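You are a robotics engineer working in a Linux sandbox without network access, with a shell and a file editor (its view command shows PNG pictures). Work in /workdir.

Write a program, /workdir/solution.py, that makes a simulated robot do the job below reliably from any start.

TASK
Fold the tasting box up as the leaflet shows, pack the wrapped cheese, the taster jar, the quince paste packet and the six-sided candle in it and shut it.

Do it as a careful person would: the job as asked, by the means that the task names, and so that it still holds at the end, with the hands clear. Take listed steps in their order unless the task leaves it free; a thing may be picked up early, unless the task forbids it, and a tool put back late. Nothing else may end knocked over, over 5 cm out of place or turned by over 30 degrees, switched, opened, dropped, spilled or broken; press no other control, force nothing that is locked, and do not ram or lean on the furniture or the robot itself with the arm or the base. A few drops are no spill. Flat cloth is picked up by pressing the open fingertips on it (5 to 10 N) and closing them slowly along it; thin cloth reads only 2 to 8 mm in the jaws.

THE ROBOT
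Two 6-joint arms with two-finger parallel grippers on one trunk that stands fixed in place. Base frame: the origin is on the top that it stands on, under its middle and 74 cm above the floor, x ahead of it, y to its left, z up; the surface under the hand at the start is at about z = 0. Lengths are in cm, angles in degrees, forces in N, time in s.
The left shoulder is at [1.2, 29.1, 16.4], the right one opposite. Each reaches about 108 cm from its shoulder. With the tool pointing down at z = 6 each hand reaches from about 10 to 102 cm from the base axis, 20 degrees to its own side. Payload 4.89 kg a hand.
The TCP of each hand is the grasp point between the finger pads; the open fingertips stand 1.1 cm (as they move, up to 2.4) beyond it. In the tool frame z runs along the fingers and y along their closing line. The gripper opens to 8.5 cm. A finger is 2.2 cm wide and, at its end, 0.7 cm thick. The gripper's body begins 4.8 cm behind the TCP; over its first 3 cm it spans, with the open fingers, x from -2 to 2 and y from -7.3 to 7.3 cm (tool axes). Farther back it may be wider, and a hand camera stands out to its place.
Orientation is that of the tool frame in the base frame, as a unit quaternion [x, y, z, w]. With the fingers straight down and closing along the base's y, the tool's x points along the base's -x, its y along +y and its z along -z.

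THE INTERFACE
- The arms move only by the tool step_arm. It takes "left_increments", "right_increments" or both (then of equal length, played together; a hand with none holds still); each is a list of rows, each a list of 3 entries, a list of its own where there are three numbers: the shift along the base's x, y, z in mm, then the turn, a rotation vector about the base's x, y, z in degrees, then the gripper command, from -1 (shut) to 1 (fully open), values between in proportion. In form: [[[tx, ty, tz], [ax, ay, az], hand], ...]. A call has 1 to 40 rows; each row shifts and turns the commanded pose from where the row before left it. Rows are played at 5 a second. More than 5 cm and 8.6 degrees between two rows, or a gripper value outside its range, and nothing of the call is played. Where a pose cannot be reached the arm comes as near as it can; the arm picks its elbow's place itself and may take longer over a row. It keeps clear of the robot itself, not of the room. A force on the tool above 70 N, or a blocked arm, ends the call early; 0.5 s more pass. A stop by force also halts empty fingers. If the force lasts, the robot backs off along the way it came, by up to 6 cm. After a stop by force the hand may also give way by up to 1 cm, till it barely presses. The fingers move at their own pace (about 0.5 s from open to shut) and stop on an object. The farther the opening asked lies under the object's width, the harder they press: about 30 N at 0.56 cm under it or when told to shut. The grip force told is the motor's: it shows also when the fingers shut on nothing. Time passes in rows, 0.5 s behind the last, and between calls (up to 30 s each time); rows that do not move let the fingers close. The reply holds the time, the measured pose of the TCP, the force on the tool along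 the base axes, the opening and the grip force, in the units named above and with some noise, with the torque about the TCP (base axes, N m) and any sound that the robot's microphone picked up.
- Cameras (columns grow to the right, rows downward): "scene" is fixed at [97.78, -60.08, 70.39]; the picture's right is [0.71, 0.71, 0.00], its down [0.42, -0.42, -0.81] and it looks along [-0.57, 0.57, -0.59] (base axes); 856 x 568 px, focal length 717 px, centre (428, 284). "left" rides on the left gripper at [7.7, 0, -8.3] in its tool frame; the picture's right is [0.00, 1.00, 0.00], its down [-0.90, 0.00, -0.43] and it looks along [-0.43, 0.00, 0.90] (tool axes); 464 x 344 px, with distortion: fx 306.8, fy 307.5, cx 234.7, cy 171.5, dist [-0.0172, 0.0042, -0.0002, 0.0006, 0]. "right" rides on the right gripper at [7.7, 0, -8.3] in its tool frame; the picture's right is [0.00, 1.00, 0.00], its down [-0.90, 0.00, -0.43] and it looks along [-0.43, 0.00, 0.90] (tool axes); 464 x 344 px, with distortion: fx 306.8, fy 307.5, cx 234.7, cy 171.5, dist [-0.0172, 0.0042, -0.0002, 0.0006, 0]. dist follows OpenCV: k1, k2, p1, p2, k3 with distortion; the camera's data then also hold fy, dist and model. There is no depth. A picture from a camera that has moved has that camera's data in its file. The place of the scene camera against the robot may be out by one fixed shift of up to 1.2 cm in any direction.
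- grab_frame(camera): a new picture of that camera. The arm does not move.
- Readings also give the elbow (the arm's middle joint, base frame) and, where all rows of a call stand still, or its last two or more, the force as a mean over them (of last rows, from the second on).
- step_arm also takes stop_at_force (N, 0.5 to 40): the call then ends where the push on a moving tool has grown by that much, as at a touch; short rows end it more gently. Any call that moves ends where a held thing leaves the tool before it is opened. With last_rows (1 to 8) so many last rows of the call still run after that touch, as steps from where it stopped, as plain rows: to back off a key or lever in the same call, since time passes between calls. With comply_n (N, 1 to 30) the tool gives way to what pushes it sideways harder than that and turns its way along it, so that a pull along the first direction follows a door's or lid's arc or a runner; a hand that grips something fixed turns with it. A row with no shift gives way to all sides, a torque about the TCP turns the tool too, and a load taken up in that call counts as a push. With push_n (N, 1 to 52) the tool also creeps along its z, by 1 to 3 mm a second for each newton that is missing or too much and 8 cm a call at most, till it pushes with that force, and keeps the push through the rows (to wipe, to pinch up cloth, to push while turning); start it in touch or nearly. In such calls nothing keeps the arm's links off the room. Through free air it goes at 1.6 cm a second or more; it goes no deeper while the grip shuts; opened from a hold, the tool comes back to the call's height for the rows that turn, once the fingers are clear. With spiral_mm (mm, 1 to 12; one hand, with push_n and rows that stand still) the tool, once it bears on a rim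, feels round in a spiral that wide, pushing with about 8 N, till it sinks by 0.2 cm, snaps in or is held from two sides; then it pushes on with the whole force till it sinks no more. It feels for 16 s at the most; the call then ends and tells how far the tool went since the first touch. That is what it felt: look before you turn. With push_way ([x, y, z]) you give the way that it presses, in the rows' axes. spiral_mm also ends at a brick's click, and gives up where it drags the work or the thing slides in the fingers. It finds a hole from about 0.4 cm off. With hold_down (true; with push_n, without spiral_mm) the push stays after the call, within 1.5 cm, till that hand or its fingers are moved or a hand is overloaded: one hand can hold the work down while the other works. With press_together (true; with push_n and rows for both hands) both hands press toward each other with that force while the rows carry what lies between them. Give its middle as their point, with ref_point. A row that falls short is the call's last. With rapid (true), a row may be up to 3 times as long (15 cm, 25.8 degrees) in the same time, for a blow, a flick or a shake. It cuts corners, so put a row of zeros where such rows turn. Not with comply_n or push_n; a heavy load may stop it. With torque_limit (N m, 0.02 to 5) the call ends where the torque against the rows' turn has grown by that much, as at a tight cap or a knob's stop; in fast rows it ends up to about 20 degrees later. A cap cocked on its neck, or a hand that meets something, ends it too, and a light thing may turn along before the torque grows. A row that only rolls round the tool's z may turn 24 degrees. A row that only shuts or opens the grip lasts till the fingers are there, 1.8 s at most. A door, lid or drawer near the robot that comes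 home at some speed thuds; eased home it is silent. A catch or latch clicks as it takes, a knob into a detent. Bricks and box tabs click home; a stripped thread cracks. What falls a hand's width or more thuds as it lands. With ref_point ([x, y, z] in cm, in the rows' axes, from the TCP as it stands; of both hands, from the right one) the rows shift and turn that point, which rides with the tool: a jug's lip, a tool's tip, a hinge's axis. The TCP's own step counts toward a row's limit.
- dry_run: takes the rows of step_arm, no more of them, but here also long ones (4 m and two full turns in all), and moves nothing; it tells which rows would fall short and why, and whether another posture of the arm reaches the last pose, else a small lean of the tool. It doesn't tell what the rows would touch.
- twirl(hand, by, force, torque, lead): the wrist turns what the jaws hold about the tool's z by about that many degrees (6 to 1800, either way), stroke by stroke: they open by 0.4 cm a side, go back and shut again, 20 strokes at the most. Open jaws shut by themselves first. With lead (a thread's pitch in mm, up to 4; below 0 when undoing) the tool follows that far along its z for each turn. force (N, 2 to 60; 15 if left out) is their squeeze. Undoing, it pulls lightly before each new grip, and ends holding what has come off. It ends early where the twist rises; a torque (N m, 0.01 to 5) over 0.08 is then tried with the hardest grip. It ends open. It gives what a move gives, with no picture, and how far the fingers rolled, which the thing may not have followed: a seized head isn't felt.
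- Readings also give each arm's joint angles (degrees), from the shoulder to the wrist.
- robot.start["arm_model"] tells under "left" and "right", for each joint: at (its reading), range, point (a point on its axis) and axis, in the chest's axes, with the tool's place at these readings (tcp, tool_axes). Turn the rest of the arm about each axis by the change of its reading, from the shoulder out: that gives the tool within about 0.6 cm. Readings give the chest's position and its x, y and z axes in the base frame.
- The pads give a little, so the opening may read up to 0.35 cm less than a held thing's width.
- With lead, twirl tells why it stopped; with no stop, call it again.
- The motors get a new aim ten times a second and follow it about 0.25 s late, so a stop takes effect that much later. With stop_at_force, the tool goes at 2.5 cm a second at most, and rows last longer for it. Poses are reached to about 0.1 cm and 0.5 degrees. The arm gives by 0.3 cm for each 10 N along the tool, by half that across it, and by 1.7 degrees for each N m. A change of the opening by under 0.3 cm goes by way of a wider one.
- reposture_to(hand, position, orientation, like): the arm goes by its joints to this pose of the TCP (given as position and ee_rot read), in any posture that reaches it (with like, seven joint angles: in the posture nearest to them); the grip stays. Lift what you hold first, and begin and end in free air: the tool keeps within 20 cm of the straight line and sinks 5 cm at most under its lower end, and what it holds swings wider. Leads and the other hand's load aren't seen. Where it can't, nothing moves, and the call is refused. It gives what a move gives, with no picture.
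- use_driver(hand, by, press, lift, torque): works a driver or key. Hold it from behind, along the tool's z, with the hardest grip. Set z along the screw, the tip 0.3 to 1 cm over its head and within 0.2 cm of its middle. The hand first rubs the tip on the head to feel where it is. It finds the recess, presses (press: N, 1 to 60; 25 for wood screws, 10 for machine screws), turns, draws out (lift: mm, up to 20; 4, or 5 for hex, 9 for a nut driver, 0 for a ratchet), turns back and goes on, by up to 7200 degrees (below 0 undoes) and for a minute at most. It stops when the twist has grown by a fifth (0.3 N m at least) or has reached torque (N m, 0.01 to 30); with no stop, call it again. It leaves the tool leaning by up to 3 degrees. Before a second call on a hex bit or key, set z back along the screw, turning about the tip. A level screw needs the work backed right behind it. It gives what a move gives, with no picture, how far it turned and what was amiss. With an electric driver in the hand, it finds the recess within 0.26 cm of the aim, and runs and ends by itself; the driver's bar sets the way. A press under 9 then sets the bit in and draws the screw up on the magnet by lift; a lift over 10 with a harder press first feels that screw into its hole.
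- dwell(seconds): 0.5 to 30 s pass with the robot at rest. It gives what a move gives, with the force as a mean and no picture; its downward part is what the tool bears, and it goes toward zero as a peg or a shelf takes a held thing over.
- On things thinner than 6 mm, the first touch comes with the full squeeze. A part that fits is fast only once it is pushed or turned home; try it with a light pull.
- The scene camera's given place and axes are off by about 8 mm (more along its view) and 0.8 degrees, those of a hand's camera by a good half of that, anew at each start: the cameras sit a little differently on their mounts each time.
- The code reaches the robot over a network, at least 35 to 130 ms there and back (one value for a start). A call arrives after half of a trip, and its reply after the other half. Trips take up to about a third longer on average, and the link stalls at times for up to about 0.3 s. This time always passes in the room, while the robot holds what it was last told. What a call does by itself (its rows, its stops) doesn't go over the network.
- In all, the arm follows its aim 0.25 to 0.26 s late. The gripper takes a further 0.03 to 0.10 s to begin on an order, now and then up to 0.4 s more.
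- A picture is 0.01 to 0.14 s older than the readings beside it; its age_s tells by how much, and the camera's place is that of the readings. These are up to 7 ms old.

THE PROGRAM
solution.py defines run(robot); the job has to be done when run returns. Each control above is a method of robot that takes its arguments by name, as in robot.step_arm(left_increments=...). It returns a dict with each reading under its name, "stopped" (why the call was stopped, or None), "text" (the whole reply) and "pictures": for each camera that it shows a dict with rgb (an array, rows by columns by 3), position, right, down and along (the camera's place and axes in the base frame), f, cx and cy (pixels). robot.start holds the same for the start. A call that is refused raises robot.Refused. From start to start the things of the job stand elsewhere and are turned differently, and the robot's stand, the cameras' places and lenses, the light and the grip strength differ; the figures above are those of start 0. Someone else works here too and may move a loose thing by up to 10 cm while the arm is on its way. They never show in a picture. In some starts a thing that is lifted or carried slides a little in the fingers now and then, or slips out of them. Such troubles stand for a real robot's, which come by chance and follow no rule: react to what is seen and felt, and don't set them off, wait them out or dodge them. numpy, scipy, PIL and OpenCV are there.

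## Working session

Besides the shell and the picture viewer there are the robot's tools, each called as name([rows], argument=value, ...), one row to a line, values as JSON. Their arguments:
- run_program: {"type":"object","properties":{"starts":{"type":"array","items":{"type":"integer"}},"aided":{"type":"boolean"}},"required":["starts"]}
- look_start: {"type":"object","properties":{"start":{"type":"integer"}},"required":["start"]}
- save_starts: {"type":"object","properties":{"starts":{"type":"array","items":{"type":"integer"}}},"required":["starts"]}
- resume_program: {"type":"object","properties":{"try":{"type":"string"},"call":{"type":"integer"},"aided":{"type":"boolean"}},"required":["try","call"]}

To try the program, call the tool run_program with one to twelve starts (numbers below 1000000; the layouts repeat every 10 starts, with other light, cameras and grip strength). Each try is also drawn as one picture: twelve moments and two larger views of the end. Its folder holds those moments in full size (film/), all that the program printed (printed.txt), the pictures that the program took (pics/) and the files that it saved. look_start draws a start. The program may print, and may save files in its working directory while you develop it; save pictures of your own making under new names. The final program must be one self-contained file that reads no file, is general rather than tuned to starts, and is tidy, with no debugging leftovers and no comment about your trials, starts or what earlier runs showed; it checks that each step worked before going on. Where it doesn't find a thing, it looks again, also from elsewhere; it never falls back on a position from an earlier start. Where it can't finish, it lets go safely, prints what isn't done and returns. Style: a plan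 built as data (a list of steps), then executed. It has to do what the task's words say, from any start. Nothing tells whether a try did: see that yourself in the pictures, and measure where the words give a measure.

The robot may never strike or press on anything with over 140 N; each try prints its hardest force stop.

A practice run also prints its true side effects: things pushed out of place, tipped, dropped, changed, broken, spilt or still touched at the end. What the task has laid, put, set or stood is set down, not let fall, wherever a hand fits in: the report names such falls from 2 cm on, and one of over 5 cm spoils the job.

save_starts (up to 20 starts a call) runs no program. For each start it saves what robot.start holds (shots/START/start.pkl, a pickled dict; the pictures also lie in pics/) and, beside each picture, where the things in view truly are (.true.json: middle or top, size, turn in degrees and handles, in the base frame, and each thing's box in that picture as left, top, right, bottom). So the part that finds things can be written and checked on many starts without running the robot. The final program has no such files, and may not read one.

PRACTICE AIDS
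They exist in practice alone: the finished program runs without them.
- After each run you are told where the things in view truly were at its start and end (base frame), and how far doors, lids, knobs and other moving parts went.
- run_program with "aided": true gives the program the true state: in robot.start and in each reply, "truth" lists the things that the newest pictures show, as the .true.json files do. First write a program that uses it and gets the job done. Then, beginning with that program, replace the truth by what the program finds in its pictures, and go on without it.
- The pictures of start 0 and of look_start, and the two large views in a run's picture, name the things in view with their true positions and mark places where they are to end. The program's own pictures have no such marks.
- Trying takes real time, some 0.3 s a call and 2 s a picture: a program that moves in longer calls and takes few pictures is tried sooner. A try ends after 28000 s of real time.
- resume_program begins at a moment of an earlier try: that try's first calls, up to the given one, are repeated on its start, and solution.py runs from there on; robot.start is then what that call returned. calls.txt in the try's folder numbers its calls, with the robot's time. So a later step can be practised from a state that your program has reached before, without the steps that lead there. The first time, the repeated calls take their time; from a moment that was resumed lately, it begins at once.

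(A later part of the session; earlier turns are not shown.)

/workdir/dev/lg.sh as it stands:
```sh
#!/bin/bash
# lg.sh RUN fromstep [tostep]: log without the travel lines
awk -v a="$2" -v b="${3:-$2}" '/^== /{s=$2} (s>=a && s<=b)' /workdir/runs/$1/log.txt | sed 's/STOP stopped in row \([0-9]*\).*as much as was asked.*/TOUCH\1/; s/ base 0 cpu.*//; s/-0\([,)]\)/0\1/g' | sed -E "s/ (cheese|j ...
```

run_program(starts=[30,31,32,33,34,35,36,37,38,39], aided=true)

```text
start 30: the program ran to its end; ended at 1332 s after 621 calls; force stops 0; side effects: none; picture: runs/055_start30/film.png
truly, at the start (base frame, cm): tasting box middle [50.6, -12.3, 0.2], turned -15.0 degrees; wrapped cheese middle [29.0, -40.2, 1.4], turned 36.0 degrees; tasting box inside top [50.6, -12.2, 0.3], turned -15.0 degrees; taster jar middle [40.3, -36.4, 1.6], turned -117.0 degrees; quince paste packet middle [24.7, -26.8, 1.2], turned -24.0 degrees; tasting box back wall middle [53.8, -0.4, 0.2], turned to -0.0 degrees (shut 90.0, open 0.0); tasting box lid middle [56.8, 11.0, 0.2], turned to 0.0 degrees (shut 90.0, open 0.0); tasting box right back ear middle [65.2, -3.5, 0.2], turned to 0.0 degrees (shut 90.0, open 0.0); tasting box right lid wing middle [67.3, 8.5, 0.2], turned to 0.0 degrees (shut 90.0, open 0.0); tasting box left back ear middle [42.4, 2.6, 0.2], turned to 0.0 degrees (shut 90.0, open 0.0); tasting box left lid wing middle [46.5, 14.1, 0.2], turned to 0.0 degrees (shut 90.0, open 0.0); tasting box inner wall middle [45.9, -30.0, 0.2], turned to -0.0 degrees (shut 90.0, open 0.0); tasting box wall top middle [46.6, -27.1, 0.2], turned to -0.0 degrees (shut 90.0, open 0.0); tasting box lid flap middle [59.8, 21.9, 0.2], turned to 0.0 degrees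 (shut 90.0, open 0.0); tasting box front wall middle [47.4, -24.2, 0.2], turned to -0.0 degrees (shut 90.0, open 0.0); tasting box right side middle [62.0, -15.4, 0.2], turned to -0.0 degrees (shut 90.0, open 0.0)
truly, at the end (base frame, cm): tasting box middle [37.5, -24.9, 0.2], turned -8.0 degrees; wrapped cheese middle [40.5, -29.0, 1.7], turned 103.0 degrees; tasting box inside top [37.5, -24.8, 0.3], turned -8.0 degrees; taster jar middle [41.5, -21.7, 1.9], turned -80.0 degrees; quince paste packet middle [34.3, -21.0, 1.5], turned 126.0 degrees; six-sided candle middle [33.1, -28.2, 1.6], turned 69.0 degrees
truly, parts that move: tasting box back wall turns from 90 (shut) to 0 (open) degrees: -0 at the start, -1.6 to 90.5 on the way, 36.1 at the end; tasting box lid turns from 90 (shut) to 0 (open) degrees: 0 at the start, -3.9 to 63.4 on the way, 28.5 at the end; tasting box right back ear turns from 90 (shut) to 0 (open) degrees: 0 at the start, -78.9 to 170 on the way, 92.1 at the end; tasting box right lid wing turns from 90 (shut) to 0 (open) degrees: 0 at the start, 0 to 168.8 on the way, 93.9 at the end; tasting box left back ear turns from 90 (shut) to 0 (open) degrees: 0 at the start, -78.7 to 168.7 on the way, 91.5 at the end; tasting box left lid wing turns from 90 (shut) to 0 (open) degrees: 0 at the start, 0 to 167.2 on the way, 93.4 at the end; tasting box inner wall turns from 90 (shut) to 0 (open) degrees: -0 at the start, -0 to 109.8 on the way, 98.1 at the end; tasting box wall top turns from 90 (shut) to 0 (open) degrees: -0 at the start, -0 to 97.7 on the way, 81.1 at the end
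pack the jar: the jar is not in the fingers
shut the box: there is no room for it
shut the box: there is no room for it
shut the box: there is no room for it
shut the box: there is no room for it
left 1 clock 1331.5

start 31: the program ran to its end; ended at 1274 s after 667 calls; force stops 0; side effects: none; picture: runs/055_start31/film.png
truly, at the start (base frame, cm): tasting box middle [52.5, -8.8, 0.2], turned 4.0 degrees; wrapped cheese middle [42.9, -44.1, 1.4], turned -136.0 degrees; tasting box inside top [52.5, -8.7, 0.3], turned 4.0 degrees; taster jar middle [34.4, -40.1, 1.6], turned -14.0 degrees; quince paste packet middle [45.2, -35.8, 1.2], turned 4.0 degrees; six-sided candle middle [39.9, 36.2, 1.3], turned 111.0 degrees; tasting box back wall middle [51.6, 3.5, 0.2], turned to -0.0 degrees (shut 90.0, open 0.0); tasting box right back ear middle [63.4, 4.2, 0.2], turned to 0.0 degrees (shut 90.0, open 0.0); tasting box lid middle [50.8, 15.2, 0.2], turned to 0.0 degrees (shut 90.0, open 0.0); tasting box left front ear middle [41.6, -21.9, 0.2], turned to -0.0 degrees (shut 90.0, open 0.0); tasting box right lid wing middle [61.5, 16.3, 0.2], turned to 0.0 degrees (shut 90.0, open 0.0); tasting box left back ear middle [39.8, 2.5, 0.2], turned to 0.0 degrees (shut 90.0, open 0.0); tasting box right side middle [64.3, -8.0, 0.2], turned to -0.0 degrees (shut 90.0, open 0.0); tasting box left lid wing middle [40.0, 14.8, 0.2], turned to 0.0 degrees (shut 90.0, open 0.0); tasting box inner wall middle [53.8, -27.1, 0.2], turned to -0.0 degrees (shut 90.0, open 0.0); tasting box wall top middle [53.6, -24.1, 0.2], turned to -0.0 degrees (shut 90.0, open 0.0)
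truly, at the end (base frame, cm): tasting box middle [41.5, 19.8, 0.2], turned -16.0 degrees; tasting box wall top middle [38.9, 10.8, 5.5], turned to 80.5 degrees (shut 90.0, open 0.0); tasting box lid middle [41.7, 20.5, 5.1], turned to 94.3 degrees (shut 90.0, open 0.0); tasting box back wall middle [44.2, 29.2, 2.8], turned to 87.7 degrees (shut 90.0, open 0.0); tasting box front wall middle [38.8, 10.5, 2.8], turned to 89.5 degrees (shut 90.0, open 0.0); tasting box right back ear middle [50.1, 27.0, 2.8], turned to 89.5 degrees (shut 90.0, open 0.0); tasting box inner wall middle [39.0, 11.2, 3.0], turned to 98.6 degrees (shut 90.0, open 0.0); tasting box left lid wing middle [33.4, 22.6, 3.0], turned to 92.6 degrees (shut 90.0, open 0.0); tasting box right lid wing middle [49.9, 17.8, 3.0], turned to 91.7 degrees (shut 90.0, open 0.0); tasting box left side middle [32.8, 22.3, 2.8], turned to 91.3 degrees (shut 90.0, open 0.0); tasting box right side middle [50.3, 17.2, 2.8], turned to 90.0 degrees (shut 90.0, open 0.0); leaflet middle [16.6, -2.3, 13.3], turned 89.0 degrees
truly, parts that move: tasting box back wall turns from 90 (shut) to 0 (open) degrees: -0 at the start, -1.6 to 90.5 on the way, 87.7 at the end; tasting box right back ear turns from 90 (shut) to 0 (open) degrees: 0 at the start, -78.8 to 168.4 on the way, 89.5 at the end; tasting box lid turns from 90 (shut) to 0 (open) degrees: 0 at the start, -2.9 to 94.3 on the way, 94.3 at the end; tasting box left front ear turns from 90 (shut) to 0 (open) degrees: -0 at the start, -77.8 to 152.6 on the way, 89.6 at the end; tasting box right lid wing turns from 90 (shut) to 0 (open) degrees: 0 at the start, 0 to 166.6 on the way, 91.7 at the end; tasting box left back ear turns from 90 (shut) to 0 (open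) degrees: 0 at the start, -77.7 to 169.1 on the way, 89.5 at the end; tasting box right side turns from 90 (shut) to 0 (open) degrees: -0 at the start, -0 to 161.5 on the way, 90 at the end; tasting box left lid wing turns from 90 (shut) to 0 (open) degrees: 0 at the start, 0 to 167.3 on the way, 92.6 at the end
roll the inner wall over and click its tabs home: the candle is not in the fingers
left 0 clock 1273.7

start 32: the program ran to its end; ended at 994 s after 539 calls; force stops 0; side effects: none; picture: runs/055_start32/film.png
truly, at the start (base frame, cm): tasting box middle [27.6, 7.6, 0.2], turned 33.0 degrees; wrapped cheese middle [22.3, -38.9, 1.4], turned -104.0 degrees; tasting box inside top [27.5, 7.7, 0.3], turned 33.0 degrees; taster jar middle [27.3, -25.4, 1.6], turned -93.0 degrees; quince paste packet middle [3.1, -26.2, 1.2], turned -141.0 degrees; six-sided candle middle [30.0, 39.7, 1.3], turned -102.0 degrees; tasting box right front ear middle [44.2, 3.8, 0.2], turned to -0.0 degrees (shut 90.0, open 0.0); tasting box right side middle [37.5, 14.1, 0.2], turned to 0.0 degrees (shut 90.0, open 0.0); tasting box front wall middle [34.3, -2.7, 0.2], turned to -0.0 degrees (shut 90.0, open 0.0); tasting box right back ear middle [30.7, 24.3, 0.2], turned to 0.0 degrees (shut 90.0, open 0.0); tasting box wall top middle [36.0, -5.2, 0.2], turned to -0.0 degrees (shut 90.0, open 0.0); tasting box inner wall middle [37.6, -7.7, 0.2], turned to -0.0 degrees (shut 90.0, open 0.0)
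truly, at the end (base frame, cm): tasting box middle [28.8, -5.5, 0.2], turned -55.0 degrees; tasting box wall top middle [21.2, -10.9, 5.5], turned to 80.3 degrees (shut 90.0, open 0.0); tasting box front wall middle [21.0, -11.1, 2.8], turned to 89.6 degrees (shut 90.0, open 0.0); tasting box inner wall middle [21.5, -10.7, 3.0], turned to 98.9 degrees (shut 90.0, open 0.0); tasting box lid flap middle [21.9, -10.5, 2.6], turned to 85.7 degrees (shut 90.0, open 0.0); tasting box lid middle [29.4, -5.1, 5.1], turned to 94.1 degrees (shut 90.0, open 0.0); tasting box back wall middle [36.8, 0.2, 2.8], turned to 87.8 degrees (shut 90.0, open 0.0); tasting box left lid wing middle [24.2, 1.7, 3.0], turned to 93.7 degrees (shut 90.0, open 0.0); tasting box left side middle [23.6, 1.9, 2.8], turned to 91.3 degrees (shut 90.0, open 0.0); tasting box right lid wing middle [34.2, -12.3, 3.0], turned to 92.9 degrees (shut 90.0, open 0.0); tasting box right side middle [34.2, -13.0, 2.8], turned to 89.9 degrees (shut 90.0, open 0.0); leaflet middle [-16.0, 6.1, 13.3], turned 90.0 degrees
truly, parts that move: tasting box right front ear turns from 90 (shut) to 0 (open) degrees: -0 at the start, -78.8 to 153.6 on the way, 89.6 at the end; tasting box right side turns from 90 (shut) to 0 (open) degrees: 0 at the start, 0 to 161.3 on the way, 89.9 at the end; tasting box front wall turns from 90 (shut) to 0 (open) degrees: -0 at the start, -0 to 90.5 on the way, 89.6 at the end; tasting box right back ear turns from 90 (shut) to 0 (open) degrees: 0 at the start, -78.9 to 166.9 on the way, 89.6 at the end; tasting box wall top turns from 90 (shut) to 0 (open) degrees: -0 at the start, -0 to 97.2 on the way, 80.3 at the end; tasting box inner wall turns from 90 (shut) to 0 (open)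 degrees: -0 at the start, -0 to 110.1 on the way, 98.9 at the end; tasting box left side turns from 90 (shut) to 0 (open) degrees: 0 at the start, 0 to 161 on the way, 91.3 at the end; tasting box left front ear turns from 90 (shut) to 0 (open) degrees: -0 at the start, -78.4 to 152.9 on the way, 89.6 at the end
left 0 clock 993.6

start 33: the program ran to its end; ended at 1141 s after 595 calls; force stops 0; side effects: none; picture: runs/055_start33/film.png
truly, at the start (base frame, cm): tasting box middle [18.3, 2.4, 0.2], turned -25.0 degrees; wrapped cheese middle [27.7, -22.2, 1.4], turned 81.0 degrees; tasting box inside top [18.4, 2.5, 0.3], turned -25.0 degrees; taster jar middle [13.3, -24.8, 1.6], turned -134.0 degrees; quince paste packet middle [2.9, -24.8, 1.2], turned 141.0 degrees; six-sided candle middle [20.2, 42.8, 1.3], turned 27.0 degrees; tasting box right lid wing middle [38.5, 19.9, 0.2], turned to 0.0 degrees (shut 90.0, open 0.0); tasting box right back ear middle [34.2, 8.4, 0.2], turned to 0.0 degrees (shut 90.0, open 0.0); tasting box lid middle [28.6, 24.2, 0.2], turned to -0.0 degrees (shut 90.0, open 0.0); tasting box lid flap middle [33.4, 34.5, 0.2], turned to 0.0 degrees (shut 90.0, open 0.0)
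truly, at the end (base frame, cm): tasting box middle [21.1, -4.2, 0.2], turned -48.0 degrees; tasting box wall top middle [14.1, -10.5, 5.5], turned to 80.8 degrees (shut 90.0, open 0.0); tasting box front wall middle [13.9, -10.7, 2.8], turned to 89.5 degrees (shut 90.0, open 0.0); tasting box inner wall middle [14.4, -10.2, 3.0], turned to 98.3 degrees (shut 90.0, open 0.0); tasting box lid flap middle [14.7, -9.9, 2.9], turned to 86.6 degrees (shut 90.0, open 0.0); tasting box lid middle [21.6, -3.8, 5.3], turned to 93.2 degrees (shut 90.0, open 0.0); tasting box back wall middle [28.3, 2.3, 2.8], turned to 87.7 degrees (shut 90.0, open 0.0); tasting box right lid wing middle [27.1, -10.4, 3.2], turned to 92.1 degrees (shut 90.0, open 0.0); tasting box left side middle [15.0, 2.5, 2.8], turned to 91.3 degrees (shut 90.0, open 0.0); tasting box right side middle [27.2, -11.0, 2.8], turned to 90.1 degrees (shut 90.0, open 0.0); leaflet middle [-22.0, 11.9, 13.3], turned 94.0 degrees
truly, parts that move: tasting box right lid wing turns from 90 (shut) to 0 (open) degrees: 0 at the start, -0.3 to 165.1 on the way, 92.1 at the end; tasting box right back ear turns from 90 (shut) to 0 (open) degrees: 0 at the start, -78.8 to 169.1 on the way, 90.4 at the end; tasting box lid turns from 90 (shut) to 0 (open) degrees: -0 at the start, -3 to 93.2 on the way, 93.2 at the end; tasting box lid flap turns from 90 (shut) to 0 (open) degrees: 0 at the start, 0 to 123 on the way, 86.6 at the end; tasting box front wall turns from 90 (shut) to 0 (open) degrees: -0 at the start, -0 to 89.9 on the way, 89.5 at the end; tasting box wall top turns from 90 (shut) to 0 (open) degrees: -0 at the start, -0 to 97.3 on the way, 80.8 at the end; tasting box inner wall turns from 90 (shut) to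 0 (open) degrees: -0 at the start, -0 to 109.1 on the way, 98.3 at the end; tasting box left front ear turns from 90 (shut) to 0 (open) degrees: -0 at the start, -78.9 to 153 on the way, 89.6 at the end
left 0 clock 1140.9

start 34: the program ran to its end; ended at 1058 s after 572 calls; force stops 0; side effects: none; picture: runs/055_start34/film.png
truly, at the start (base frame, cm): tasting box middle [21.7, 0.8, 0.2], turned 25.0 degrees; wrapped cheese middle [28.5, -25.4, 1.4], turned -63.0 degrees; tasting box inside top [21.6, 1.0, 0.3], turned 25.0 degrees; taster jar middle [16.9, -22.3, 1.6], turned -96.0 degrees; quince paste packet middle [19.6, -33.7, 1.2], turned -4.0 degrees; six-sided candle middle [29.9, 50.5, 1.3], turned 105.0 degrees; tasting box right side middle [32.3, 5.9, 0.2], turned to 0.0 degrees (shut 90.0, open 0.0); tasting box right front ear middle [37.6, -5.2, 0.2], turned to -0.0 degrees (shut 90.0, open 0.0); tasting box right back ear middle [27.1, 17.0, 0.2], turned to 0.0 degrees (shut 90.0, open 0.0); tasting box right lid wing middle [20.9, 27.6, 0.2], turned to 0.0 degrees (shut 90.0, open 0.0)
truly, at the end (base frame, cm): tasting box middle [26.2, -9.4, 0.2], turned -61.0 degrees; tasting box wall top middle [18.1, -13.9, 5.5], turned to 81.2 degrees (shut 90.0, open 0.0); tasting box front wall middle [17.8, -14.1, 2.8], turned to 89.5 degrees (shut 90.0, open 0.0); tasting box inner wall middle [18.4, -13.7, 2.9], turned to 97.9 degrees (shut 90.0, open 0.0); tasting box lid middle [26.8, -9.0, 5.1], turned to 94.3 degrees (shut 90.0, open 0.0); tasting box back wall middle [34.7, -4.6, 2.8], turned to 87.8 degrees (shut 90.0, open 0.0); tasting box left lid wing middle [22.4, -1.6, 3.0], turned to 92.7 degrees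 (shut 90.0, open 0.0); tasting box right lid wing middle [30.8, -16.7, 3.0], turned to 92.5 degrees (shut 90.0, open 0.0); tasting box left side middle [21.8, -1.4, 2.8], turned to 91.3 degrees (shut 90.0, open 0.0); tasting box right side middle [30.7, -17.3, 2.8], turned to 90.5 degrees (shut 90.0, open 0.0)
truly, parts that move: tasting box right side turns from 90 (shut) to 0 (open) degrees: 0 at the start, 0 to 161.3 on the way, 90.5 at the end; tasting box right front ear turns from 90 (shut) to 0 (open) degrees: -0 at the start, -78.9 to 151.6 on the way, 89.6 at the end; tasting box right back ear turns from 90 (shut) to 0 (open) degrees: 0 at the start, -78.8 to 168.1 on the way, 89.5 at the end; tasting box right lid wing turns from 90 (shut) to 0 (open) degrees: 0 at the start, 0 to 166.7 on the way, 92.5 at the end; tasting box left side turns from 90 (shut) to 0 (open) degrees: 0 at the start, 0 to 160.7 on the way, 91.3 at the end; tasting box left back ear turns from 90 (shut) to 0 (open) degrees: 0 at the start, -77.1 to 168 on the way, 89.6 at the end; tasting box back wall turns from 90 (shut) to 0 (open) degrees: -0 at the start, -1.4 to 90.5 on the way, 87.8 at the end; tasting box left front ear turns from 90 (shut) to 0 (open) degrees: -0 at the start, -77.1 to 153 on the way, 89.6 at the end
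left 0 clock 1057.5

start 35: the program ran to its end; ended at 1214 s after 612 calls; force stops 0; side effects: none; picture: runs/055_start35/film.png
truly, at the start (base frame, cm): tasting box middle [48.5, -5.1, 0.2], turned 3.0 degrees; wrapped cheese middle [56.2, -30.7, 1.4], turned 122.0 degrees; tasting box inside top [48.5, -4.9, 0.3], turned 3.0 degrees; taster jar middle [33.1, -33.2, 1.6], turned -99.0 degrees; quince paste packet middle [25.3, -18.0, 1.2], turned -149.0 degrees; six-sided candle middle [61.3, 30.1, 1.3], turned 149.0 degrees; tasting box right front ear middle [61.0, -16.6, 0.2], turned to -0.0 degrees (shut 90.0, open 0.0); tasting box inner wall middle [49.6, -23.3, 0.2], turned to -0.0 degrees (shut 90.0, open 0.0); tasting box right back ear middle [59.6, 7.8, 0.2], turned to 0.0 degrees (shut 90.0, open 0.0); tasting box wall top middle [49.4, -20.4, 0.2], turned to -0.0 degrees (shut 90.0, open 0.0); tasting box back wall middle [47.8, 7.2, 0.2], turned to -0.0 degrees (shut 90.0, open 0.0); tasting box right lid wing middle [57.8, 20.0, 0.2], turned to 0.0 degrees (shut 90.0, open 0.0); tasting box front wall middle [49.2, -17.4, 0.2], turned to -0.0 degrees (shut 90.0, open 0.0); tasting box lid middle [47.1, 19.0, 0.2], turned to 0.0 degrees (shut 90.0, open 0.0); tasting box right side middle [60.3, -4.4, 0.2], turned to 0.0 degrees (shut 90.0, open 0.0); tasting box left back ear middle [36.0, 6.4, 0.2], turned to 0.0 degrees (shut 90.0, open 0.0)
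truly, at the end (base frame, cm): tasting box inside top [38.7, -22.5, 0.3], turned -31.0 degrees; tasting box wall top middle [33.8, -30.7, 5.5], turned to 80.5 degrees (shut 90.0, open 0.0); tasting box front wall middle [33.7, -31.0, 2.8], turned to 89.6 degrees (shut 90.0, open 0.0); tasting box inner wall middle [34.0, -30.4, 3.0], turned to 98.7 degrees (shut 90.0, open 0.0); tasting box lid flap middle [34.3, -30.0, 2.7], turned to 85.9 degrees (shut 90.0, open 0.0); tasting box lid middle [39.0, -22.0, 5.2], turned to 93.9 degrees (shut 90.0, open 0.0); tasting box right side middle [46.5, -27.3, 2.8], turned to 90.0 degrees (shut 90.0, open 0.0); tasting box left lid wing middle [31.5, -17.9, 3.1], turned to 94.6 degrees (shut 90.0, open 0.0); tasting box left side middle [30.8, -18.0, 2.8], turned to 90.8 degrees (shut 90.0, open 0.0); tasting box back wall middle [43.6, -14.3, 2.8], turned to 87.7 degrees (shut 90.0, open 0.0); leaflet middle [18.2, 13.7, 13.3], turned 87.0 degrees
truly, parts that move: tasting box right front ear turns from 90 (shut) to 0 (open) degrees: -0 at the start, -78.8 to 153.1 on the way, 89.6 at the end; tasting box inner wall turns from 90 (shut) to 0 (open) degrees: -0 at the start, -0 to 109.7 on the way, 98.7 at the end; tasting box right back ear turns from 90 (shut) to 0 (open) degrees: 0 at the start, -78.9 to 170.7 on the way, 92.8 at the end; tasting box wall top turns from 90 (shut) to 0 (open) degrees: -0 at the start, -0 to 97.3 on the way, 80.5 at the end; tasting box back wall turns from 90 (shut) to 0 (open) degrees: -0 at the start, -0.5 to 90.5 on the way, 87.7 at the end; tasting box right lid wing turns from 90 (shut) to 0 (open) degrees: 0 at the start, 0 to 164.5 on the way, 92.1 at the end; tasting box front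 wall turns from 90 (shut) to 0 (open) degrees: -0 at the start, -0 to 90.5 on the way, 89.6 at the end; tasting box lid turns from 90 (shut) to 0 (open) degrees: 0 at the start, -2.6 to 93.9 on the way, 93.9 at the end
left 0 clock 1214.0

start 36: the program ran to its end; ended at 1114 s after 606 calls; force stops 0; side effects: none; picture: runs/055_start36/film.png
truly, at the start (base frame, cm): tasting box middle [24.5, 4.2, 0.2], turned 14.0 degrees; wrapped cheese middle [32.5, -22.5, 1.4], turned 180.0 degrees; tasting box inside top [24.4, 4.4, 0.3], turned 14.0 degrees; taster jar middle [32.4, -33.4, 1.6], turned -11.0 degrees; quince paste packet middle [16.8, -25.2, 1.2], turned 166.0 degrees; tasting box right back ear middle [33.0, 18.9, 0.2], turned to 0.0 degrees (shut 90.0, open 0.0); tasting box right front ear middle [38.8, -4.9, 0.2], turned to -0.0 degrees (shut 90.0, open 0.0); tasting box inner wall middle [28.8, -13.5, 0.2], turned to -0.0 degrees (shut 90.0, open 0.0); tasting box right side middle [35.9, 7.0, 0.2], turned to 0.0 degrees (shut 90.0, open 0.0); tasting box wall top middle [28.1, -10.7, 0.2], turned to -0.0 degrees (shut 90.0, open 0.0); tasting box right lid wing middle [29.1, 30.5, 0.2], turned to 0.0 degrees (shut 90.0, open 0.0); tasting box front wall middle [27.4, -7.8, 0.2], turned to -0.0 degrees (shut 90.0, open 0.0)
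truly, at the end (base frame, cm): tasting box middle [27.2, -8.7, 0.2], turned -62.0 degrees; tasting box wall top middle [18.9, -13.1, 5.5], turned to 80.0 degrees (shut 90.0, open 0.0); tasting box front wall middle [18.6, -13.3, 2.8], turned to 89.6 degrees (shut 90.0, open 0.0); tasting box inner wall middle [19.2, -13.0, 3.0], turned to 99.1 degrees (shut 90.0, open 0.0); tasting box lid middle [27.6, -8.5, 5.2], turned to 92.4 degrees (shut 90.0, open 0.0); tasting box back wall middle [35.7, -4.1, 2.8], turned to 89.5 degrees (shut 90.0, open 0.0); tasting box left lid wing middle [23.3, -1.0, 3.1], turned to 93.2 degrees (shut 90.0, open 0.0); tasting box left side middle [22.8, -0.6, 2.8], turned to 89.5 degrees (shut 90.0, open 0.0); tasting box right lid wing middle [31.5, -16.2, 3.1], turned to 92.3 degrees (shut 90.0, open 0.0); tasting box right side middle [31.5, -16.8, 2.8], turned to 90.1 degrees (shut 90.0, open 0.0); leaflet middle [-17.4, 9.3, 13.3], turned 95.0 degrees
truly, parts that move: tasting box right back ear turns from 90 (shut) to 0 (open) degrees: 0 at the start, -78.9 to 167.2 on the way, 90 at the end; tasting box right front ear turns from 90 (shut) to 0 (open) degrees: -0 at the start, -78.9 to 154.2 on the way, 89.6 at the end; tasting box inner wall turns from 90 (shut) to 0 (open) degrees: -0 at the start, -0 to 109.9 on the way, 99.1 at the end; tasting box right side turns from 90 (shut) to 0 (open) degrees: 0 at the start, 0 to 161.4 on the way, 90.1 at the end; tasting box wall top turns from 90 (shut) to 0 (open) degrees: -0 at the start, -0 to 97.2 on the way, 80 at the end; tasting box right lid wing turns from 90 (shut) to 0 (open) degrees: 0 at the start, 0 to 166.3 on the way, 92.3 at the end; tasting box front wall turns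 from 90 (shut) to 0 (open) degrees: -0 at the start, -0 to 90 on the way, 89.6 at the end; tasting box left front ear turns from 90 (shut) to 0 (open) degrees: -0 at the start, -78.8 to 152.4 on the way, 89.6 at the end
fold up the back wall: the back wall slips off the fingers
left 0 clock 1114.2

start 37: the program ran to its end; ended at 1143 s after 603 calls; force stops 0; side effects: none; picture: runs/055_start37/film.png
truly, at the start (base frame, cm): tasting box middle [21.0, 2.1, 0.2], turned -20.0 degrees; tasting box inside top [21.1, 2.2, 0.3], turned -20.0 degrees; taster jar middle [3.9, -17.0, 1.6], turned 63.0 degrees; quince paste packet middle [27.2, -20.8, 1.2], turned 144.0 degrees; six-sided candle middle [30.4, 44.6, 1.3], turned 129.0 degrees; tasting box right back ear middle [36.3, 9.6, 0.2], turned to 0.0 degrees (shut 90.0, open 0.0); tasting box right lid wing middle [39.4, 21.5, 0.2], turned to 0.0 degrees (shut 90.0, open 0.0); tasting box right side middle [32.1, -1.9, 0.2], turned to 0.0 degrees (shut 90.0, open 0.0); tasting box lid middle [29.2, 24.8, 0.2], turned to 0.0 degrees (shut 90.0, open 0.0); tasting box back wall middle [25.2, 13.7, 0.2], turned to -0.0 degrees (shut 90.0, open 0.0); tasting box lid flap middle [33.0, 35.5, 0.2], turned to 0.0 degrees (shut 90.0, open 0.0); tasting box right front ear middle [27.9, -13.4, 0.2], turned to -0.0 degrees (shut 90.0, open 0.0)
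truly, at the end (base frame, cm): tasting box middle [27.1, -10.0, 0.2], turned -62.0 degrees; tasting box wall top middle [18.8, -14.5, 5.5], turned to 81.1 degrees (shut 90.0, open 0.0); tasting box front wall middle [18.6, -14.6, 2.8], turned to 89.5 degrees (shut 90.0, open 0.0); tasting box inner wall middle [19.2, -14.3, 2.9], turned to 98.1 degrees (shut 90.0, open 0.0); tasting box lid flap middle [19.6, -14.1, 2.6], turned to 85.6 degrees (shut 90.0, open 0.0); tasting box lid middle [27.7, -9.7, 5.1], turned to 94.2 degrees (shut 90.0, open 0.0); tasting box back wall middle [35.7, -5.4, 2.8], turned to 87.7 degrees (shut 90.0, open 0.0); tasting box right back ear middle [38.2, -11.1, 2.8], turned to 89.5 degrees (shut 90.0, open 0.0); tasting box left lid wing middle [23.4, -2.3, 3.0], turned to 93.2 degrees (shut 90.0, open 0.0); tasting box right lid wing middle [31.5, -17.4, 3.0], turned to 93.5 degrees (shut 90.0, open 0.0); tasting box left side middle [22.7, -2.0, 2.8], turned to 89.7 degrees (shut 90.0, open 0.0); tasting box right side middle [31.4, -18.1, 2.8], turned to 90.5 degrees (shut 90.0, open 0.0); leaflet middle [-20.4, 14.0, 13.3], turned 93.0 degrees
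truly, parts that move: tasting box right back ear turns from 90 (shut) to 0 (open) degrees: 0 at the start, -78.8 to 168.6 on the way, 89.5 at the end; tasting box right lid wing turns from 90 (shut) to 0 (open) degrees: 0 at the start, -0.3 to 166.4 on the way, 93.5 at the end; tasting box right side turns from 90 (shut) to 0 (open) degrees: 0 at the start, 0 to 161.3 on the way, 90.5 at the end; tasting box lid turns from 90 (shut) to 0 (open) degrees: 0 at the start, -3.6 to 94.2 on the way, 94.2 at the end; tasting box back wall turns from 90 (shut) to 0 (open) degrees: -0 at the start, -1.6 to 90.5 on the way, 87.7 at the end; tasting box lid flap turns from 90 (shut) to 0 (open) degrees: 0 at the start, 0 to 120.4 on the way, 85.6 at the end; tasting box right front ear turns from 90 (shut) to 0 (open) degrees: -0 at the start, -78.9 to 152.9 on the way, 89.6 at the end; tasting box left front ear turns from 90 (shut) to 0 (open) degrees: -0 at the start, -78.9 to 153.2 on the way, 89.6 at the end
left 0 clock 1142.7

start 38: the program ran to its end; ended at 1390 s after 741 calls; force stops 2, the hardest at 70 N; side effects: none; picture: runs/055_start38/film.png
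truly, at the start (base frame, cm): tasting box middle [11.6, 24.3, 0.2], turned -179.0 degrees; wrapped cheese middle [0.9, 61.5, 1.4], turned 66.0 degrees; tasting box inside top [11.6, 24.2, 0.3], turned -179.0 degrees; taster jar middle [32.3, 39.2, 1.6], turned -58.0 degrees; quince paste packet middle [20.7, 59.7, 1.2], turned 12.0 degrees; six-sided candle middle [2.9, -24.9, 1.3], turned 41.0 degrees; leaflet middle [39.9, 3.7, 13.3], turned -87.0 degrees; tasting box left back ear middle [23.6, 12.3, 0.2], turned to 0.0 degrees (shut 90.0, open 0.0); tasting box left lid wing middle [22.8, 0.1, 0.2], turned to 0.0 degrees (shut 90.0, open 0.0); tasting box left side middle [23.4, 24.6, 0.2], turned to 0.0 degrees (shut 90.0, open 0.0); tasting box lid middle [12.0, 0.2, 0.2], turned to 0.0 degrees (shut 90.0, open 0.0); tasting box back wall middle [11.8, 12.0, 0.2], turned to -0.0 degrees (shut 90.0, open 0.0); tasting box lid flap middle [12.2, -11.1, 0.2], turned to 0.0 degrees (shut 90.0, open 0.0)
truly, at the end (base frame, cm): tasting box middle [50.1, 37.5, 0.2], turned 139.0 degrees; wrapped cheese middle [0.9, 61.5, 1.4], turned 66.0 degrees; tasting box inside top [50.0, 37.4, 0.3], turned 139.0 degrees; taster jar middle [26.9, -24.0, 1.6], turned -147.0 degrees; six-sided candle middle [2.9, -24.9, 1.3], turned 41.0 degrees; tasting box right lid wing middle [27.6, 24.9, 3.2], turned to 93.3 degrees (shut 90.0, open 0.0); tasting box lid flap middle [26.7, 10.9, 1.8], turned to 0.5 degrees (shut 90.0, open 0.0); tasting box lid middle [34.1, 19.4, 1.1], turned to -1.5 degrees (shut 90.0, open 0.0); tasting box left lid wing middle [40.2, 13.7, 3.2], turned to 99.7 degrees (shut 90.0, open 0.0); tasting box back wall middle [41.9, 28.3, 0.4], turned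 to 4.9 degrees (shut 90.0, open 0.0); tasting box left back ear middle [48.6, 26.5, 2.8], turned to 91.7 degrees (shut 90.0, open 0.0); tasting box right back ear middle [39.4, 34.7, 2.8], turned to 92.5 degrees (shut 90.0, open 0.0); tasting box left side middle [56.9, 31.5, 2.8], turned to 90.4 degrees (shut 90.0, open 0.0); tasting box right side middle [43.2, 43.5, 2.8], turned to 90.4 degrees (shut 90.0, open 0.0); leaflet middle [48.0, -26.4, 13.3], turned -87.0 degrees; tasting box left front ear middle [60.9, 40.4, 2.8], turned to 89.6 degrees (shut 90.0, open 0.0)
truly, parts that move: tasting box left back ear turns from 90 (shut) to 0 (open) degrees: 0 at the start, -78.8 to 168.4 on the way, 91.7 at the end; tasting box left lid wing turns from 90 (shut) to 0 (open) degrees: 0 at the start, 0 to 167.7 on the way, 99.7 at the end; tasting box left side turns from 90 (shut) to 0 (open) degrees: 0 at the start, 0 to 161.3 on the way, 90.4 at the end; tasting box lid turns from 90 (shut) to 0 (open) degrees: 0 at the start, -3.3 to 8.5 on the way, -1.5 at the end; tasting box back wall turns from 90 (shut) to 0 (open) degrees: -0 at the start, -1.4 to 89.4 on the way, 4.9 at the end; tasting box lid flap turns from 90 (shut) to 0 (open) degrees: 0 at the start, -0.1 to 0.5 on the way, 0.5 at the end; tasting box right side turns from 90 (shut) to 0 (open) degrees: 0 at the start, 0 to 161.3 on the way, 90.4 at the end; tasting box right front ear turns from 90 (shut) to 0 (open) degrees: -0 at the start, -78.9 to 151.9 on the way, 89.6 at the end
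fold up the right side: stopped in row 11 (left hand): the force on the tool passed its limit at 70 N (the readings are from after the stop); the commanded pose is now the measured one
fold up the right side: the fingers did not get a purchase on the card's edge
fold up the right side: stopped in row 4 (left hand): the force on the tool passed its limit at 70 N (the readings are from after the stop); the commanded pose is now the measured one
fold up the left wing: it did not stay
fold up the left wing: it did not stay
fold up the left wing: it did not stay
fold up the left wing: it did not stay
left 8 clock 1389.7

start 39: the program ran to its end; ended at 1157 s after 585 calls; force stops 0; side effects: none; picture: runs/055_start39/film.png
truly, at the start (base frame, cm): tasting box middle [48.8, -20.9, 0.2], turned -8.0 degrees; wrapped cheese middle [61.1, -45.7, 1.4], turned 150.0 degrees; tasting box inside top [48.9, -20.7, 0.3], turned -8.0 degrees; taster jar middle [45.6, -47.3, 1.6], turned 123.0 degrees; quince paste packet middle [27.1, -37.2, 1.2], turned 101.0 degrees; six-sided candle middle [38.6, 24.0, 1.3], turned -139.0 degrees; tasting box back wall middle [50.5, -8.7, 0.2], turned to -0.0 degrees (shut 90.0, open 0.0); tasting box left back ear middle [38.8, -7.2, 0.2], turned to 0.0 degrees (shut 90.0, open 0.0); tasting box lid middle [52.1, 3.0, 0.2], turned to 0.0 degrees (shut 90.0, open 0.0); tasting box left lid wing middle [41.4, 4.8, 0.2], turned to 0.0 degrees (shut 90.0, open 0.0); tasting box right back ear middle [62.2, -10.3, 0.2], turned to 0.0 degrees (shut 90.0, open 0.0); tasting box right lid wing middle [62.8, 1.9, 0.2], turned to 0.0 degrees (shut 90.0, open 0.0); tasting box left side middle [37.1, -19.3, 0.2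], turned to 0.0 degrees (shut 90.0, open 0.0); tasting box lid flap middle [53.6, 14.2, 0.2], turned to 0.0 degrees (shut 90.0, open 0.0); leaflet middle [17.9, 1.4, 13.3], turned 89.0 degrees; tasting box right side middle [60.5, -22.5, 0.2], turned to 0.0 degrees (shut 90.0, open 0.0)
truly, at the end (base frame, cm): tasting box wall top middle [39.3, -1.6, 5.5], turned to 80.7 degrees (shut 90.0, open 0.0); tasting box lid middle [45.4, 6.4, 5.1], turned to 94.2 degrees (shut 90.0, open 0.0); tasting box back wall middle [50.8, 13.6, 2.8], turned to 87.8 degrees (shut 90.0, open 0.0); tasting box front wall middle [39.1, -1.9, 2.8], turned to 89.5 degrees (shut 90.0, open 0.0); tasting box inner wall middle [39.5, -1.3, 3.0], turned to 98.4 degrees (shut 90.0, open 0.0); tasting box lid flap middle [39.8, -1.0, 2.6], turned to 85.6 degrees (shut 90.0, open 0.0); tasting box left lid wing middle [38.4, 11.3, 3.0], turned to 93.4 degrees (shut 90.0, open 0.0); tasting box right lid wing middle [52.1, 1.0, 3.0], turned to 92.7 degrees (shut 90.0, open 0.0); leaflet middle [18.8, 1.4, 13.3], turned 86.0 degrees; tasting box left side middle [37.6, 11.4, 2.8], turned to 89.8 degrees (shut 90.0, open 0.0); tasting box right side middle [52.2, 0.4, 2.8], turned to 91.1 degrees (shut 90.0, open 0.0)
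truly, parts that move: tasting box back wall turns from 90 (shut) to 0 (open) degrees: -0 at the start, -1.1 to 90.5 on the way, 87.8 at the end; tasting box left back ear turns from 90 (shut) to 0 (open) degrees: 0 at the start, -78.8 to 167.9 on the way, 89.5 at the end; tasting box lid turns from 90 (shut) to 0 (open) degrees: 0 at the start, -2.3 to 94.2 on the way, 94.2 at the end; tasting box left lid wing turns from 90 (shut) to 0 (open) degrees: 0 at the start, 0 to 167.5 on the way, 93.4 at the end; tasting box right back ear turns from 90 (shut) to 0 (open) degrees: 0 at the start, -78.8 to 168.2 on the way, 89.5 at the end; tasting box right lid wing turns from 90 (shut) to 0 (open) degrees: 0 at the start, 0 to 167.2 on the way, 92.7 at the end; tasting box left side turns from 90 (shut) to 0 (open) degrees: 0 at the start, 0 to 161.2 on the way, 89.8 at the end; tasting box lid flap turns from 90 (shut) to 0 (open) degrees: 0 at the start, 0 to 121.8 on the way, 85.6 at the end
left 0 clock 1156.3
```

```bash
cd /workdir; bash dev/lg.sh 055_start38 10 | grep -E "SEE|PRINT|==|CHOICE" | cut -c1-170; bash dev/lg.sh 055_start38 0 | cut -c1-200 | head -90
```

```text
== 10 fold up the left wing at call 620
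   CHOICE left 1 3.1 cpu 0
   SEE#86 True err (-0.05,-0.04,-0.17) wt:90/80 base 1 cpu 0.2
   SEE#87 True err (-0.06,-0.00,-0.07)  base 5 cpu 0.2
   SEE#88 True err (-0.09,-0.03,-0.12) lw:64/94 base 1 cpu 0.2
   PRINT fold up the left wing: it did not stay
   CHOICE left 1 3.1 cpu 0
   SEE#89 True err (-0.10,-0.04,-0.10) lw:64/94 base 1 cpu 0.2
   SEE#90 True err (-0.05,0.01,-0.12) lw:66/94 base 5 cpu 0.2
   SEE#91 True err (-0.10,-0.02,-0.20) lw:64/97 base 1 cpu 0.2
   PRINT fold up the left wing: it did not stay
   SEE#92 True err (-0.01,-0.08,-0.40) wt:90/80 iw:90/99 lw:64/97 base 1 cpu 0.2
   SEE#93 True err (0.01,-0.08,-0.37) wt:90/80 iw:90/99 lw:69/97
   CHOICE left 1 3.0 cpu 8
   SEE#94 True err (-0.10,-0.04,-0.03) wt:90/80 lw:69/97 base 1 cpu 0.2
   SEE#95 True err (-0.07,0.02,0.14) iw:90/99 lw:69/97 base 5 cpu 0.2
   SEE#96 True err (-0.13,-0.03,-0.06) wt:90/80 lw:60/99 base 1 cpu 0.3
   PRINT fold up the left wing: it did not stay
   CHOICE left 1 3.0 cpu 0
   SEE#97 True err (-0.14,-0.03,-0.01) wt:90/80 lw:64/99 base 1 cpu 0.2
   SEE#98 True err (-0.06,0.02,-0.09) iw:90/99 lw:65/99 base 6 cpu 0.2
   SEE#99 True err (-0.12,-0.03,0.05) wt:90/80 lw:65/100 base 1 cpu 0.2
   PRINT fold up the left wing: it did not stay
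   PRINT left 8 clock 1389.7
2 4s survey<survey L7 tip(-39.15,-27.24,43.80) w8.52 F(-1,0,0) R7 tip(-26.49,18.55,43.93) w8.58 F(1,0,0) | at=(11.6,24.3,-179.0) leaflet=(39.9,3.7,13.3,-87.0)  
   LEAFLET True (39.9,3.8,273.0)
   THING#1 candle True err (-0.33,0.15,1.00)
   THING#2 cheese True err (0.87,-0.65,-6.00)
   THING#3 quince paste True err (0.27,-0.75,3.00)
   THING#4 jar True err (0.07,-0.05,-2.00)
28 64s travel<bring L40 tip(10.57,-4.63,30.99) w8.52 F(0,1,0) | at=(11.6,24.3,-178.9)  
32 76s travel<make_way L22 tip(17.26,-11.09,56.51) w8.52 F(-1,1,0) | at=(11.6,24.3,-179.0)  
33 82s travel<bring R23 tip(-10.75,-5.13,31.15) w8.58 F(0,0,0) | at=(11.6,24.3,-178.9)  
== 0 fold up the right side at call 37
41 98s travel<make_way R22 tip(28.65,33.66,42.39) w8.58 F(0,0,1) | at=(11.6,24.3,-179.0)  
   LEAFLET True (40.4,3.8,272.0)
45 113s drag<move_leaflet L6 tip(-32.33,20.91,23.80) w8.52 F(0,0,0) | at=(11.6,24.3,-178.8)  
46 115s drag<move_leaflet L5 tip(-31.87,21.75,22.98) w0.32 F(-1,1,3) | leaflet=(40.4,3.8,13.3,-88.0)  
47 124s drag<move_leaflet L40 tip(-37.37,45.25,23.52) w0.27 F(0,1,-2) | at=(11.6,24.3,-179.0) leaflet=(46.3,-19.7,13.8,-87.0)  
48 127s drag<move_leaflet L14 tip(-39.04,51.87,22.99) w0.27 F(1,-1,3) | leaflet=(48.0,-26.4,13.3,-87.0)  
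49 129s drag<move_leaflet L3 tip(-39.52,51.04,23.85) w8.49 F(-1,0,-1) |   
50 131s back_off<move_leaflet L5 tip(-39.41,50.86,30.67) w8.49 F(0,1,0) |   
   LEAFLET True (47.9,-25.2,273.0)
   THING#8 quince paste True err (-0.03,0.15,0.00)
58 151s carry<park L5 tip(-9.40,-35.31,7.66) w6.40 F(0,0,0) |   
59 154s carry<park L13 tip(-9.45,-35.37,1.60) w6.40 F(0,0,0) |   
60 156s carry<park L5 tip(-9.30,-35.33,1.25) w4.42 F(0,0,0) |  
61 158s carry<park L4 tip(-9.35,-35.41,9.11) w4.42 F(0,0,0) |  
63 165s set_down<carry L13 tip(-1.03,-44.43,2.79) w4.42 F(0,0,-1) |tilt1  
64 168s touch<set_down L13 tip(-1.04,-44.46,1.27) w4.42 F(0,-1,1) |tilt1 TOUCH10
65 169s carry<park L4 tip(-1.04,-44.52,1.44) w5.43 F(0,0,-1) |  
66 171s back_off<carry L5 tip(-1.10,-44.34,9.42) w5.43 F(0,0,0) |   
68 177s travel<bring L11 tip(-20.86,-18.54,16.55) w8.53 F(1,0,-1) | at=(11.6,24.3,-178.9)  
   THING#9 jar True err (0.07,-0.15,-2.00)
70 179s carry<park L5 tip(-21.40,-14.10,7.59) w6.84 F(-1,-1,0) |   
71 182s carry<park L13 tip(-21.24,-14.24,1.64) w6.84 F(0,-1,0) |   
72 184s carry<park L5 tip(-21.24,-14.08,1.22) w4.73 F(0,-1,1) |  
73 186s carry<park L4 tip(-21.45,-14.05,9.19) w4.73 F(0,0,-2) |  
74 193s travel<carry L32 tip(-14.73,48.54,9.22) w4.73 F(0,1,-1) | at=(11.6,24.3,-179.0)  
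76 198s set_down<carry L13 tip(-14.06,48.58,2.88) w4.73 F(1,0,0) |  
77 200s touch<set_down L13 tip(-14.12,48.56,1.21) w4.73 F(0,0,0) | TOUCH11
78 202s carry<park L4 tip(-14.19,48.56,1.40) w5.83 F(0,1,-1) |   
79 204s back_off<carry L5 tip(-14.18,48.51,9.42) w5.83 F(0,0,0) |   
80 210s travel<bring L27 tip(0.05,5.20,14.24) w0.02 F(1,0,0) | at=(11.6,24.3,-178.9)  
   SEE#10 True err (-0.05,-0.04,-0.12) 
85 213s stroke<slide L3 tip(0.00,4.91,1.72) w0.02 F(0,0,0) |   
86 216s touch<stroke L13 tip(0.06,4.93,0.46) w0.02 F(0,0,0) |  TOUCH9
87 217s press<stroke L6 tip(0.06,4.97,0.33) w0.02 F(3,-2,15) | at=(11.6,24.3,-178.8)  
88 222s stroke<slide L19 tip(-3.02,2.58,0.37) w0.02 F(4,2,10) | at=(19.8,30.4,179.7)  
89 223s back_off<let_go L5 tip(-3.07,2.63,7.11) w0.02 F(1,0,1) |   
   SEE#11 True err (0.00,0.01,-0.01) 
   SEE#12 True err (-0.01,-0.01,0.02) 
100 240s stroke<slide L3 tip(0.04,4.87,1.76) w0.02 F(0,1,1) |   
101 242s touch<stroke L13 tip(0.02,4.90,0.72) w0.02 F(0,0,0) |  TOUCH7
102 244s press<stroke L6 tip(0.04,4.92,0.70) w0.02 F(0,-4,11) |   
103 249s stroke<slide L19 tip(-6.08,0.53,0.67) w0.02 F(4,4,12) | at=(24.7,34.4,180.0)  
104 250s back_off<let_go L5 tip(-6.06,0.41,7.45) w0.02 F(1,0,0) |   
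   SEE#13 True err (-0.03,-0.00,-0.13) 
   SEE#14 True err (0.00,0.00,-0.20) 
114 258s stroke<slide L3 tip(0.01,-0.06,1.50) w0.02 F(1,0,0) |   
115 259s touch<stroke L13 tip(0.09,0.07,0.72) w0.02 F(-1,0,0) | at=(24.7,34.4,179.7) TOUCH7
116 261s press<stroke L6 tip(0.07,0.10,0.69) w0.02 F(4,0,12) |   
117 266s stroke<slide L19 tip(-6.95,-4.69,0.68) w0.02 F(3,3,11) | at=(29.0,38.0,178.5)  
118 267s back_off<let_go L5 tip(-6.83,-4.79,7.37) w0.02 F(-1,0,-1) |   
   SEE#15 True err (-0.03,0.01,-0.07) 
   SEE#16 True err (-0.01,0.02,-0.13) 
128 275s stroke<slide L3 tip(0.09,-0.06,1.73) w0.02 F(0,0,0) |   
129 277s touch<stroke L13 tip(0.04,0.00,0.72) w0.02 F(0,0,1) |  TOUCH7
130 279s press<stroke L6 tip(0.04,0.01,0.69) w0.02 F(1,-1,11) |   
131 283s stroke<slide L19 tip(-5.44,-3.93,0.69) w0.02 F(3,3,10) | at=(34.5,42.4,176.2)  
132 285s back_off<let_go L5 tip(-5.37,-3.94,7.34) w0.02 F(0,0,0) |   
   SEE#17 True err (-0.02,-0.00,-0.06) 
   SEE#18 True err (-0.00,0.01,-0.07) 
142 293s stroke<slide L3 tip(0.05,-0.07,1.76) w0.02 F(0,0,1) |   
143 296s touch<stroke L13 tip(0.03,-0.17,0.42) w0.02 F(-1,0,-1) |  TOUCH8
144 298s press<stroke L6 tip(0.04,-0.17,0.38) w0.02 F(4,1,13) |   
145 300s stroke<slide L19 tip(-3.80,-3.36,0.40) w0.02 F(-1,0,2) | at=(36.6,43.8,175.3) STOP stopped in row 11 (left hand): the force on the tool passed its limit at 70 N (the readings are fr
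   PRINT fold up the right side: stopped in row 11 (left hand): the force on the tool passed its limit at 70 N (the readings are from after the stop); the commanded pose is now the measured 
   RETREAT
146 302s retreat<retreat L3 tip(-3.77,-3.33,0.40) w0.02 F(1,0,-1) |   
147 303s back_off<retreat L4 tip(-4.38,-3.31,6.28) w0.02 F(0,0,0) |   
   SEE#19 True err (0.02,0.00,0.17) 
   SEE#20 True err (0.08,0.04,0.07) 
158 324s stroke<slide L3 tip(-0.07,5.00,1.84) w0.02 F(1,1,0) |   
159 327s touch<stroke L13 tip(-0.15,4.95,0.45) w0.02 F(-1,-1,0) |  TOUCH9
160 329s press<stroke L6 tip(-0.14,4.94,0.37) w0.02 F(2,1,12) |   
161 333s stroke<slide L19 tip(-2.91,4.72,0.36) w0.02 F(5,0,11) | at=(48.0,43.9,172.4)  
162 335s back_off<let_go L5 tip(-2.96,4.82,7.09) w0.02 F(-1,0,0) |   
   SEE#21 True err (0.01,0.06,0.08) 
   SEE#22 True err (0.07,0.00,-0.06) 
173 350s stroke<slide L3 tip(-0.05,4.89,1.62) w0.02 F(0,0,-1) |   
174 352s touch<stroke L13 tip(-0.12,5.04,0.41) w0.02 F(0,1,1) |  TOUCH9
175 354s press<stroke L6 tip(-0.12,5.04,0.37) w0.02 F(4,1,12) |   
176 356s stroke<slide L6 tip(-1.66,5.01,0.37) w0.02 F(3,0,10) | at=(50.3,43.8,171.9)  
```

```bash
cd /workdir && bash dev/lg.sh 055_start30 16 17 | cut -c1-170 | grep -v -E "^[0-9]+ [0-9]+s (travel|work)" | head -60; TH=1 bash dev/lg.sh 055_start30 13 | cut -c1-200 | head -32
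```

```text
== 16 fold the lid forward at call 568
   SEE#87 True err (0.04,0.05,0.07) wt:90/81 iw:90/98 base 1 cpu 0.2
574 1141s drag<stroke R6 tip(9.39,5.08,3.45) w2.34 F(0,-1,0) |   
575 1143s drag<stroke R5 tip(9.13,5.06,3.43) w0.26 F(0,0,0) | at=(43.4,-36.6,-8.0)  
576 1149s drag<stroke R29 tip(9.17,5.04,3.40) w0.26 F(1,-1,3) | bw=3 rs=90 at=(37.4,-24.6,-7.4)  
577 1151s drag<stroke R3 tip(9.15,5.05,3.32) w2.40 F(0,-1,0) |   
578 1152s back_off<let_go R5 tip(9.11,5.07,10.43) w2.40 F(1,0,0) |   
   SEE#88 True err (0.03,0.02,-0.09) wt:90/81 iw:90/98 base 1 cpu 0.2
   CHOICE left (90, 180) 0.9 cpu 30
   SEE#89 True err (-0.12,-0.03,-0.38) wt:90/81 iw:90/98
588 1171s start R6 tip(-0.24,-11.25,2.50) w0.02 F(0,1,1) | at=(37.4,-24.6,-7.4)  
   SEE#90 True err (-0.15,-0.02,-0.12) wt:90/81 iw:90/98 lw:87/93
== 17 shut the box at call 596
   PRINT shut the box: there is no room for it
   RETREAT
597 1222s retreat<retreat L3 tip(-0.11,28.57,28.12) w0.00 F(0,0,0) |   
598 1224s back_off<retreat L4 tip(-0.17,33.01,32.23) w0.00 F(0,1,1) |   
599 1225s retreat<retreat R3 tip(-0.25,-12.97,8.54) w0.02 F(0,0,1) |   
600 1226s back_off<retreat R5 tip(-0.26,-15.06,14.15) w0.02 F(0,0,0) |   
   SEE#92 True err (-0.15,-0.00,0.04) wt:90/81 iw:90/98 lw:87/93 flap:37/41
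   PRINT shut the box: there is no room for it
   RETREAT
605 1259s retreat<retreat R3 tip(-0.24,-15.05,14.15) w0.02 F(-1,0,0) | bw=36  
606 1261s back_off<retreat R5 tip(-0.25,-17.08,19.75) w0.02 F(0,1,-1) |   
   SEE#93 True err (-0.10,-0.01,-0.03) wt:90/81 iw:90/98 lw:89/93 flap:37/41 base 1 cpu 0.2
   PRINT shut the box: there is no room for it
   RETREAT
   SEE#94 True err (-0.07,-0.01,-0.06) wt:90/81 iw:90/98 flap:37/41 base 1 cpu 0.3
   PRINT shut the box: there is no room for it
   RETREAT
   SEE#95 True err (-0.11,-0.04,0.22)  base 1 cpu 0.3
LEFT 1
   PRINT left 1 clock 1331.5
== 13 pack the jar at call 502
   CHOICE right [  3.7   3.7 -45. ] 3.6 cpu 0
   THING#72 jar True err (-0.10,-0.10,-4.00)
505 980s carry<pack R5 tip(-4.52,-21.34,7.29) w6.84 F(0,-2,-1) | jar=(41.5,-56.8,1.6,-147.0)  
506 983s carry<pack R13 tip(-4.56,-21.28,1.32) w6.84 F(-1,-1,0) | jar=(42.9,-56.7,1.6,-147.0)  
507 985s carry<pack R5 tip(-4.56,-21.28,0.73) w3.85 F(1,0,0) |   
   PRINT pack the jar: the jar is not in the fingers
   RETREAT
508 986s retreat<retreat L3 tip(0.20,39.04,17.91) w0.00 F(0,0,0) |   
509 988s back_off<retreat L5 tip(0.19,39.04,23.87) w0.00 F(0,0,-1) |   
510 989s retreat<retreat R3 tip(-4.56,-21.28,0.95) w5.34 F(0,1,1) |   
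511 990s back_off<retreat R5 tip(-4.50,-21.33,6.97) w5.34 F(0,1,-1) |   
   SEE#73 True err (-0.09,0.07,-0.12) wt:90/81 iw:90/98 base 1 cpu 0.2
   CHOICE right [  3.7   3.7 135. ] 3.6 cpu 0
   THING#74 jar True err (-0.10,0.00,-3.00)
   THING#75 jar True err (0.00,0.00,-3.00)
521 1008s carry<pack R5 tip(2.33,-19.99,7.40) w6.85 F(0,0,0) |   
522 1011s carry<pack R13 tip(2.39,-19.96,1.39) w6.85 F(0,0,0) |   
523 1013s carry<pack R5 tip(2.39,-19.96,0.96) w4.78 F(-1,0,1) |   
524 1014s carry<pack R4 tip(2.35,-19.93,8.98) w4.78 F(1,-1,0) | jar=(42.9,-56.7,9.6,-147.0)  
525 1018s travel<carry R14 tip(3.66,3.78,8.91) w4.78 F(1,0,0) | jar=(47.3,-33.3,9.5,-79.0)  
526 1021s set_down<carry R13 tip(3.59,3.76,2.64) w4.78 F(0,-1,-1) | jar=(47.3,-33.3,3.2,-79.0)  
527 1023s touch<set_down R13 tip(3.60,3.76,1.26) w4.78 F(0,0,0) | jar=(47.3,-33.3,1.9,-79.0) TOUCH9
528 1025s carry<pack R4 tip(3.61,3.76,1.43) w5.75 F(0,1,0) |   
529 1026s back_off<carry R5 tip(3.59,3.74,9.50) w5.75 F(0,0,0) |   
   THING#76 jar True err (-0.03,0.04,4.00)
   SEE#77 True err (-0.18,0.07,-0.31) wt:90/81 iw:90/98 base -0 cpu 0.2
```

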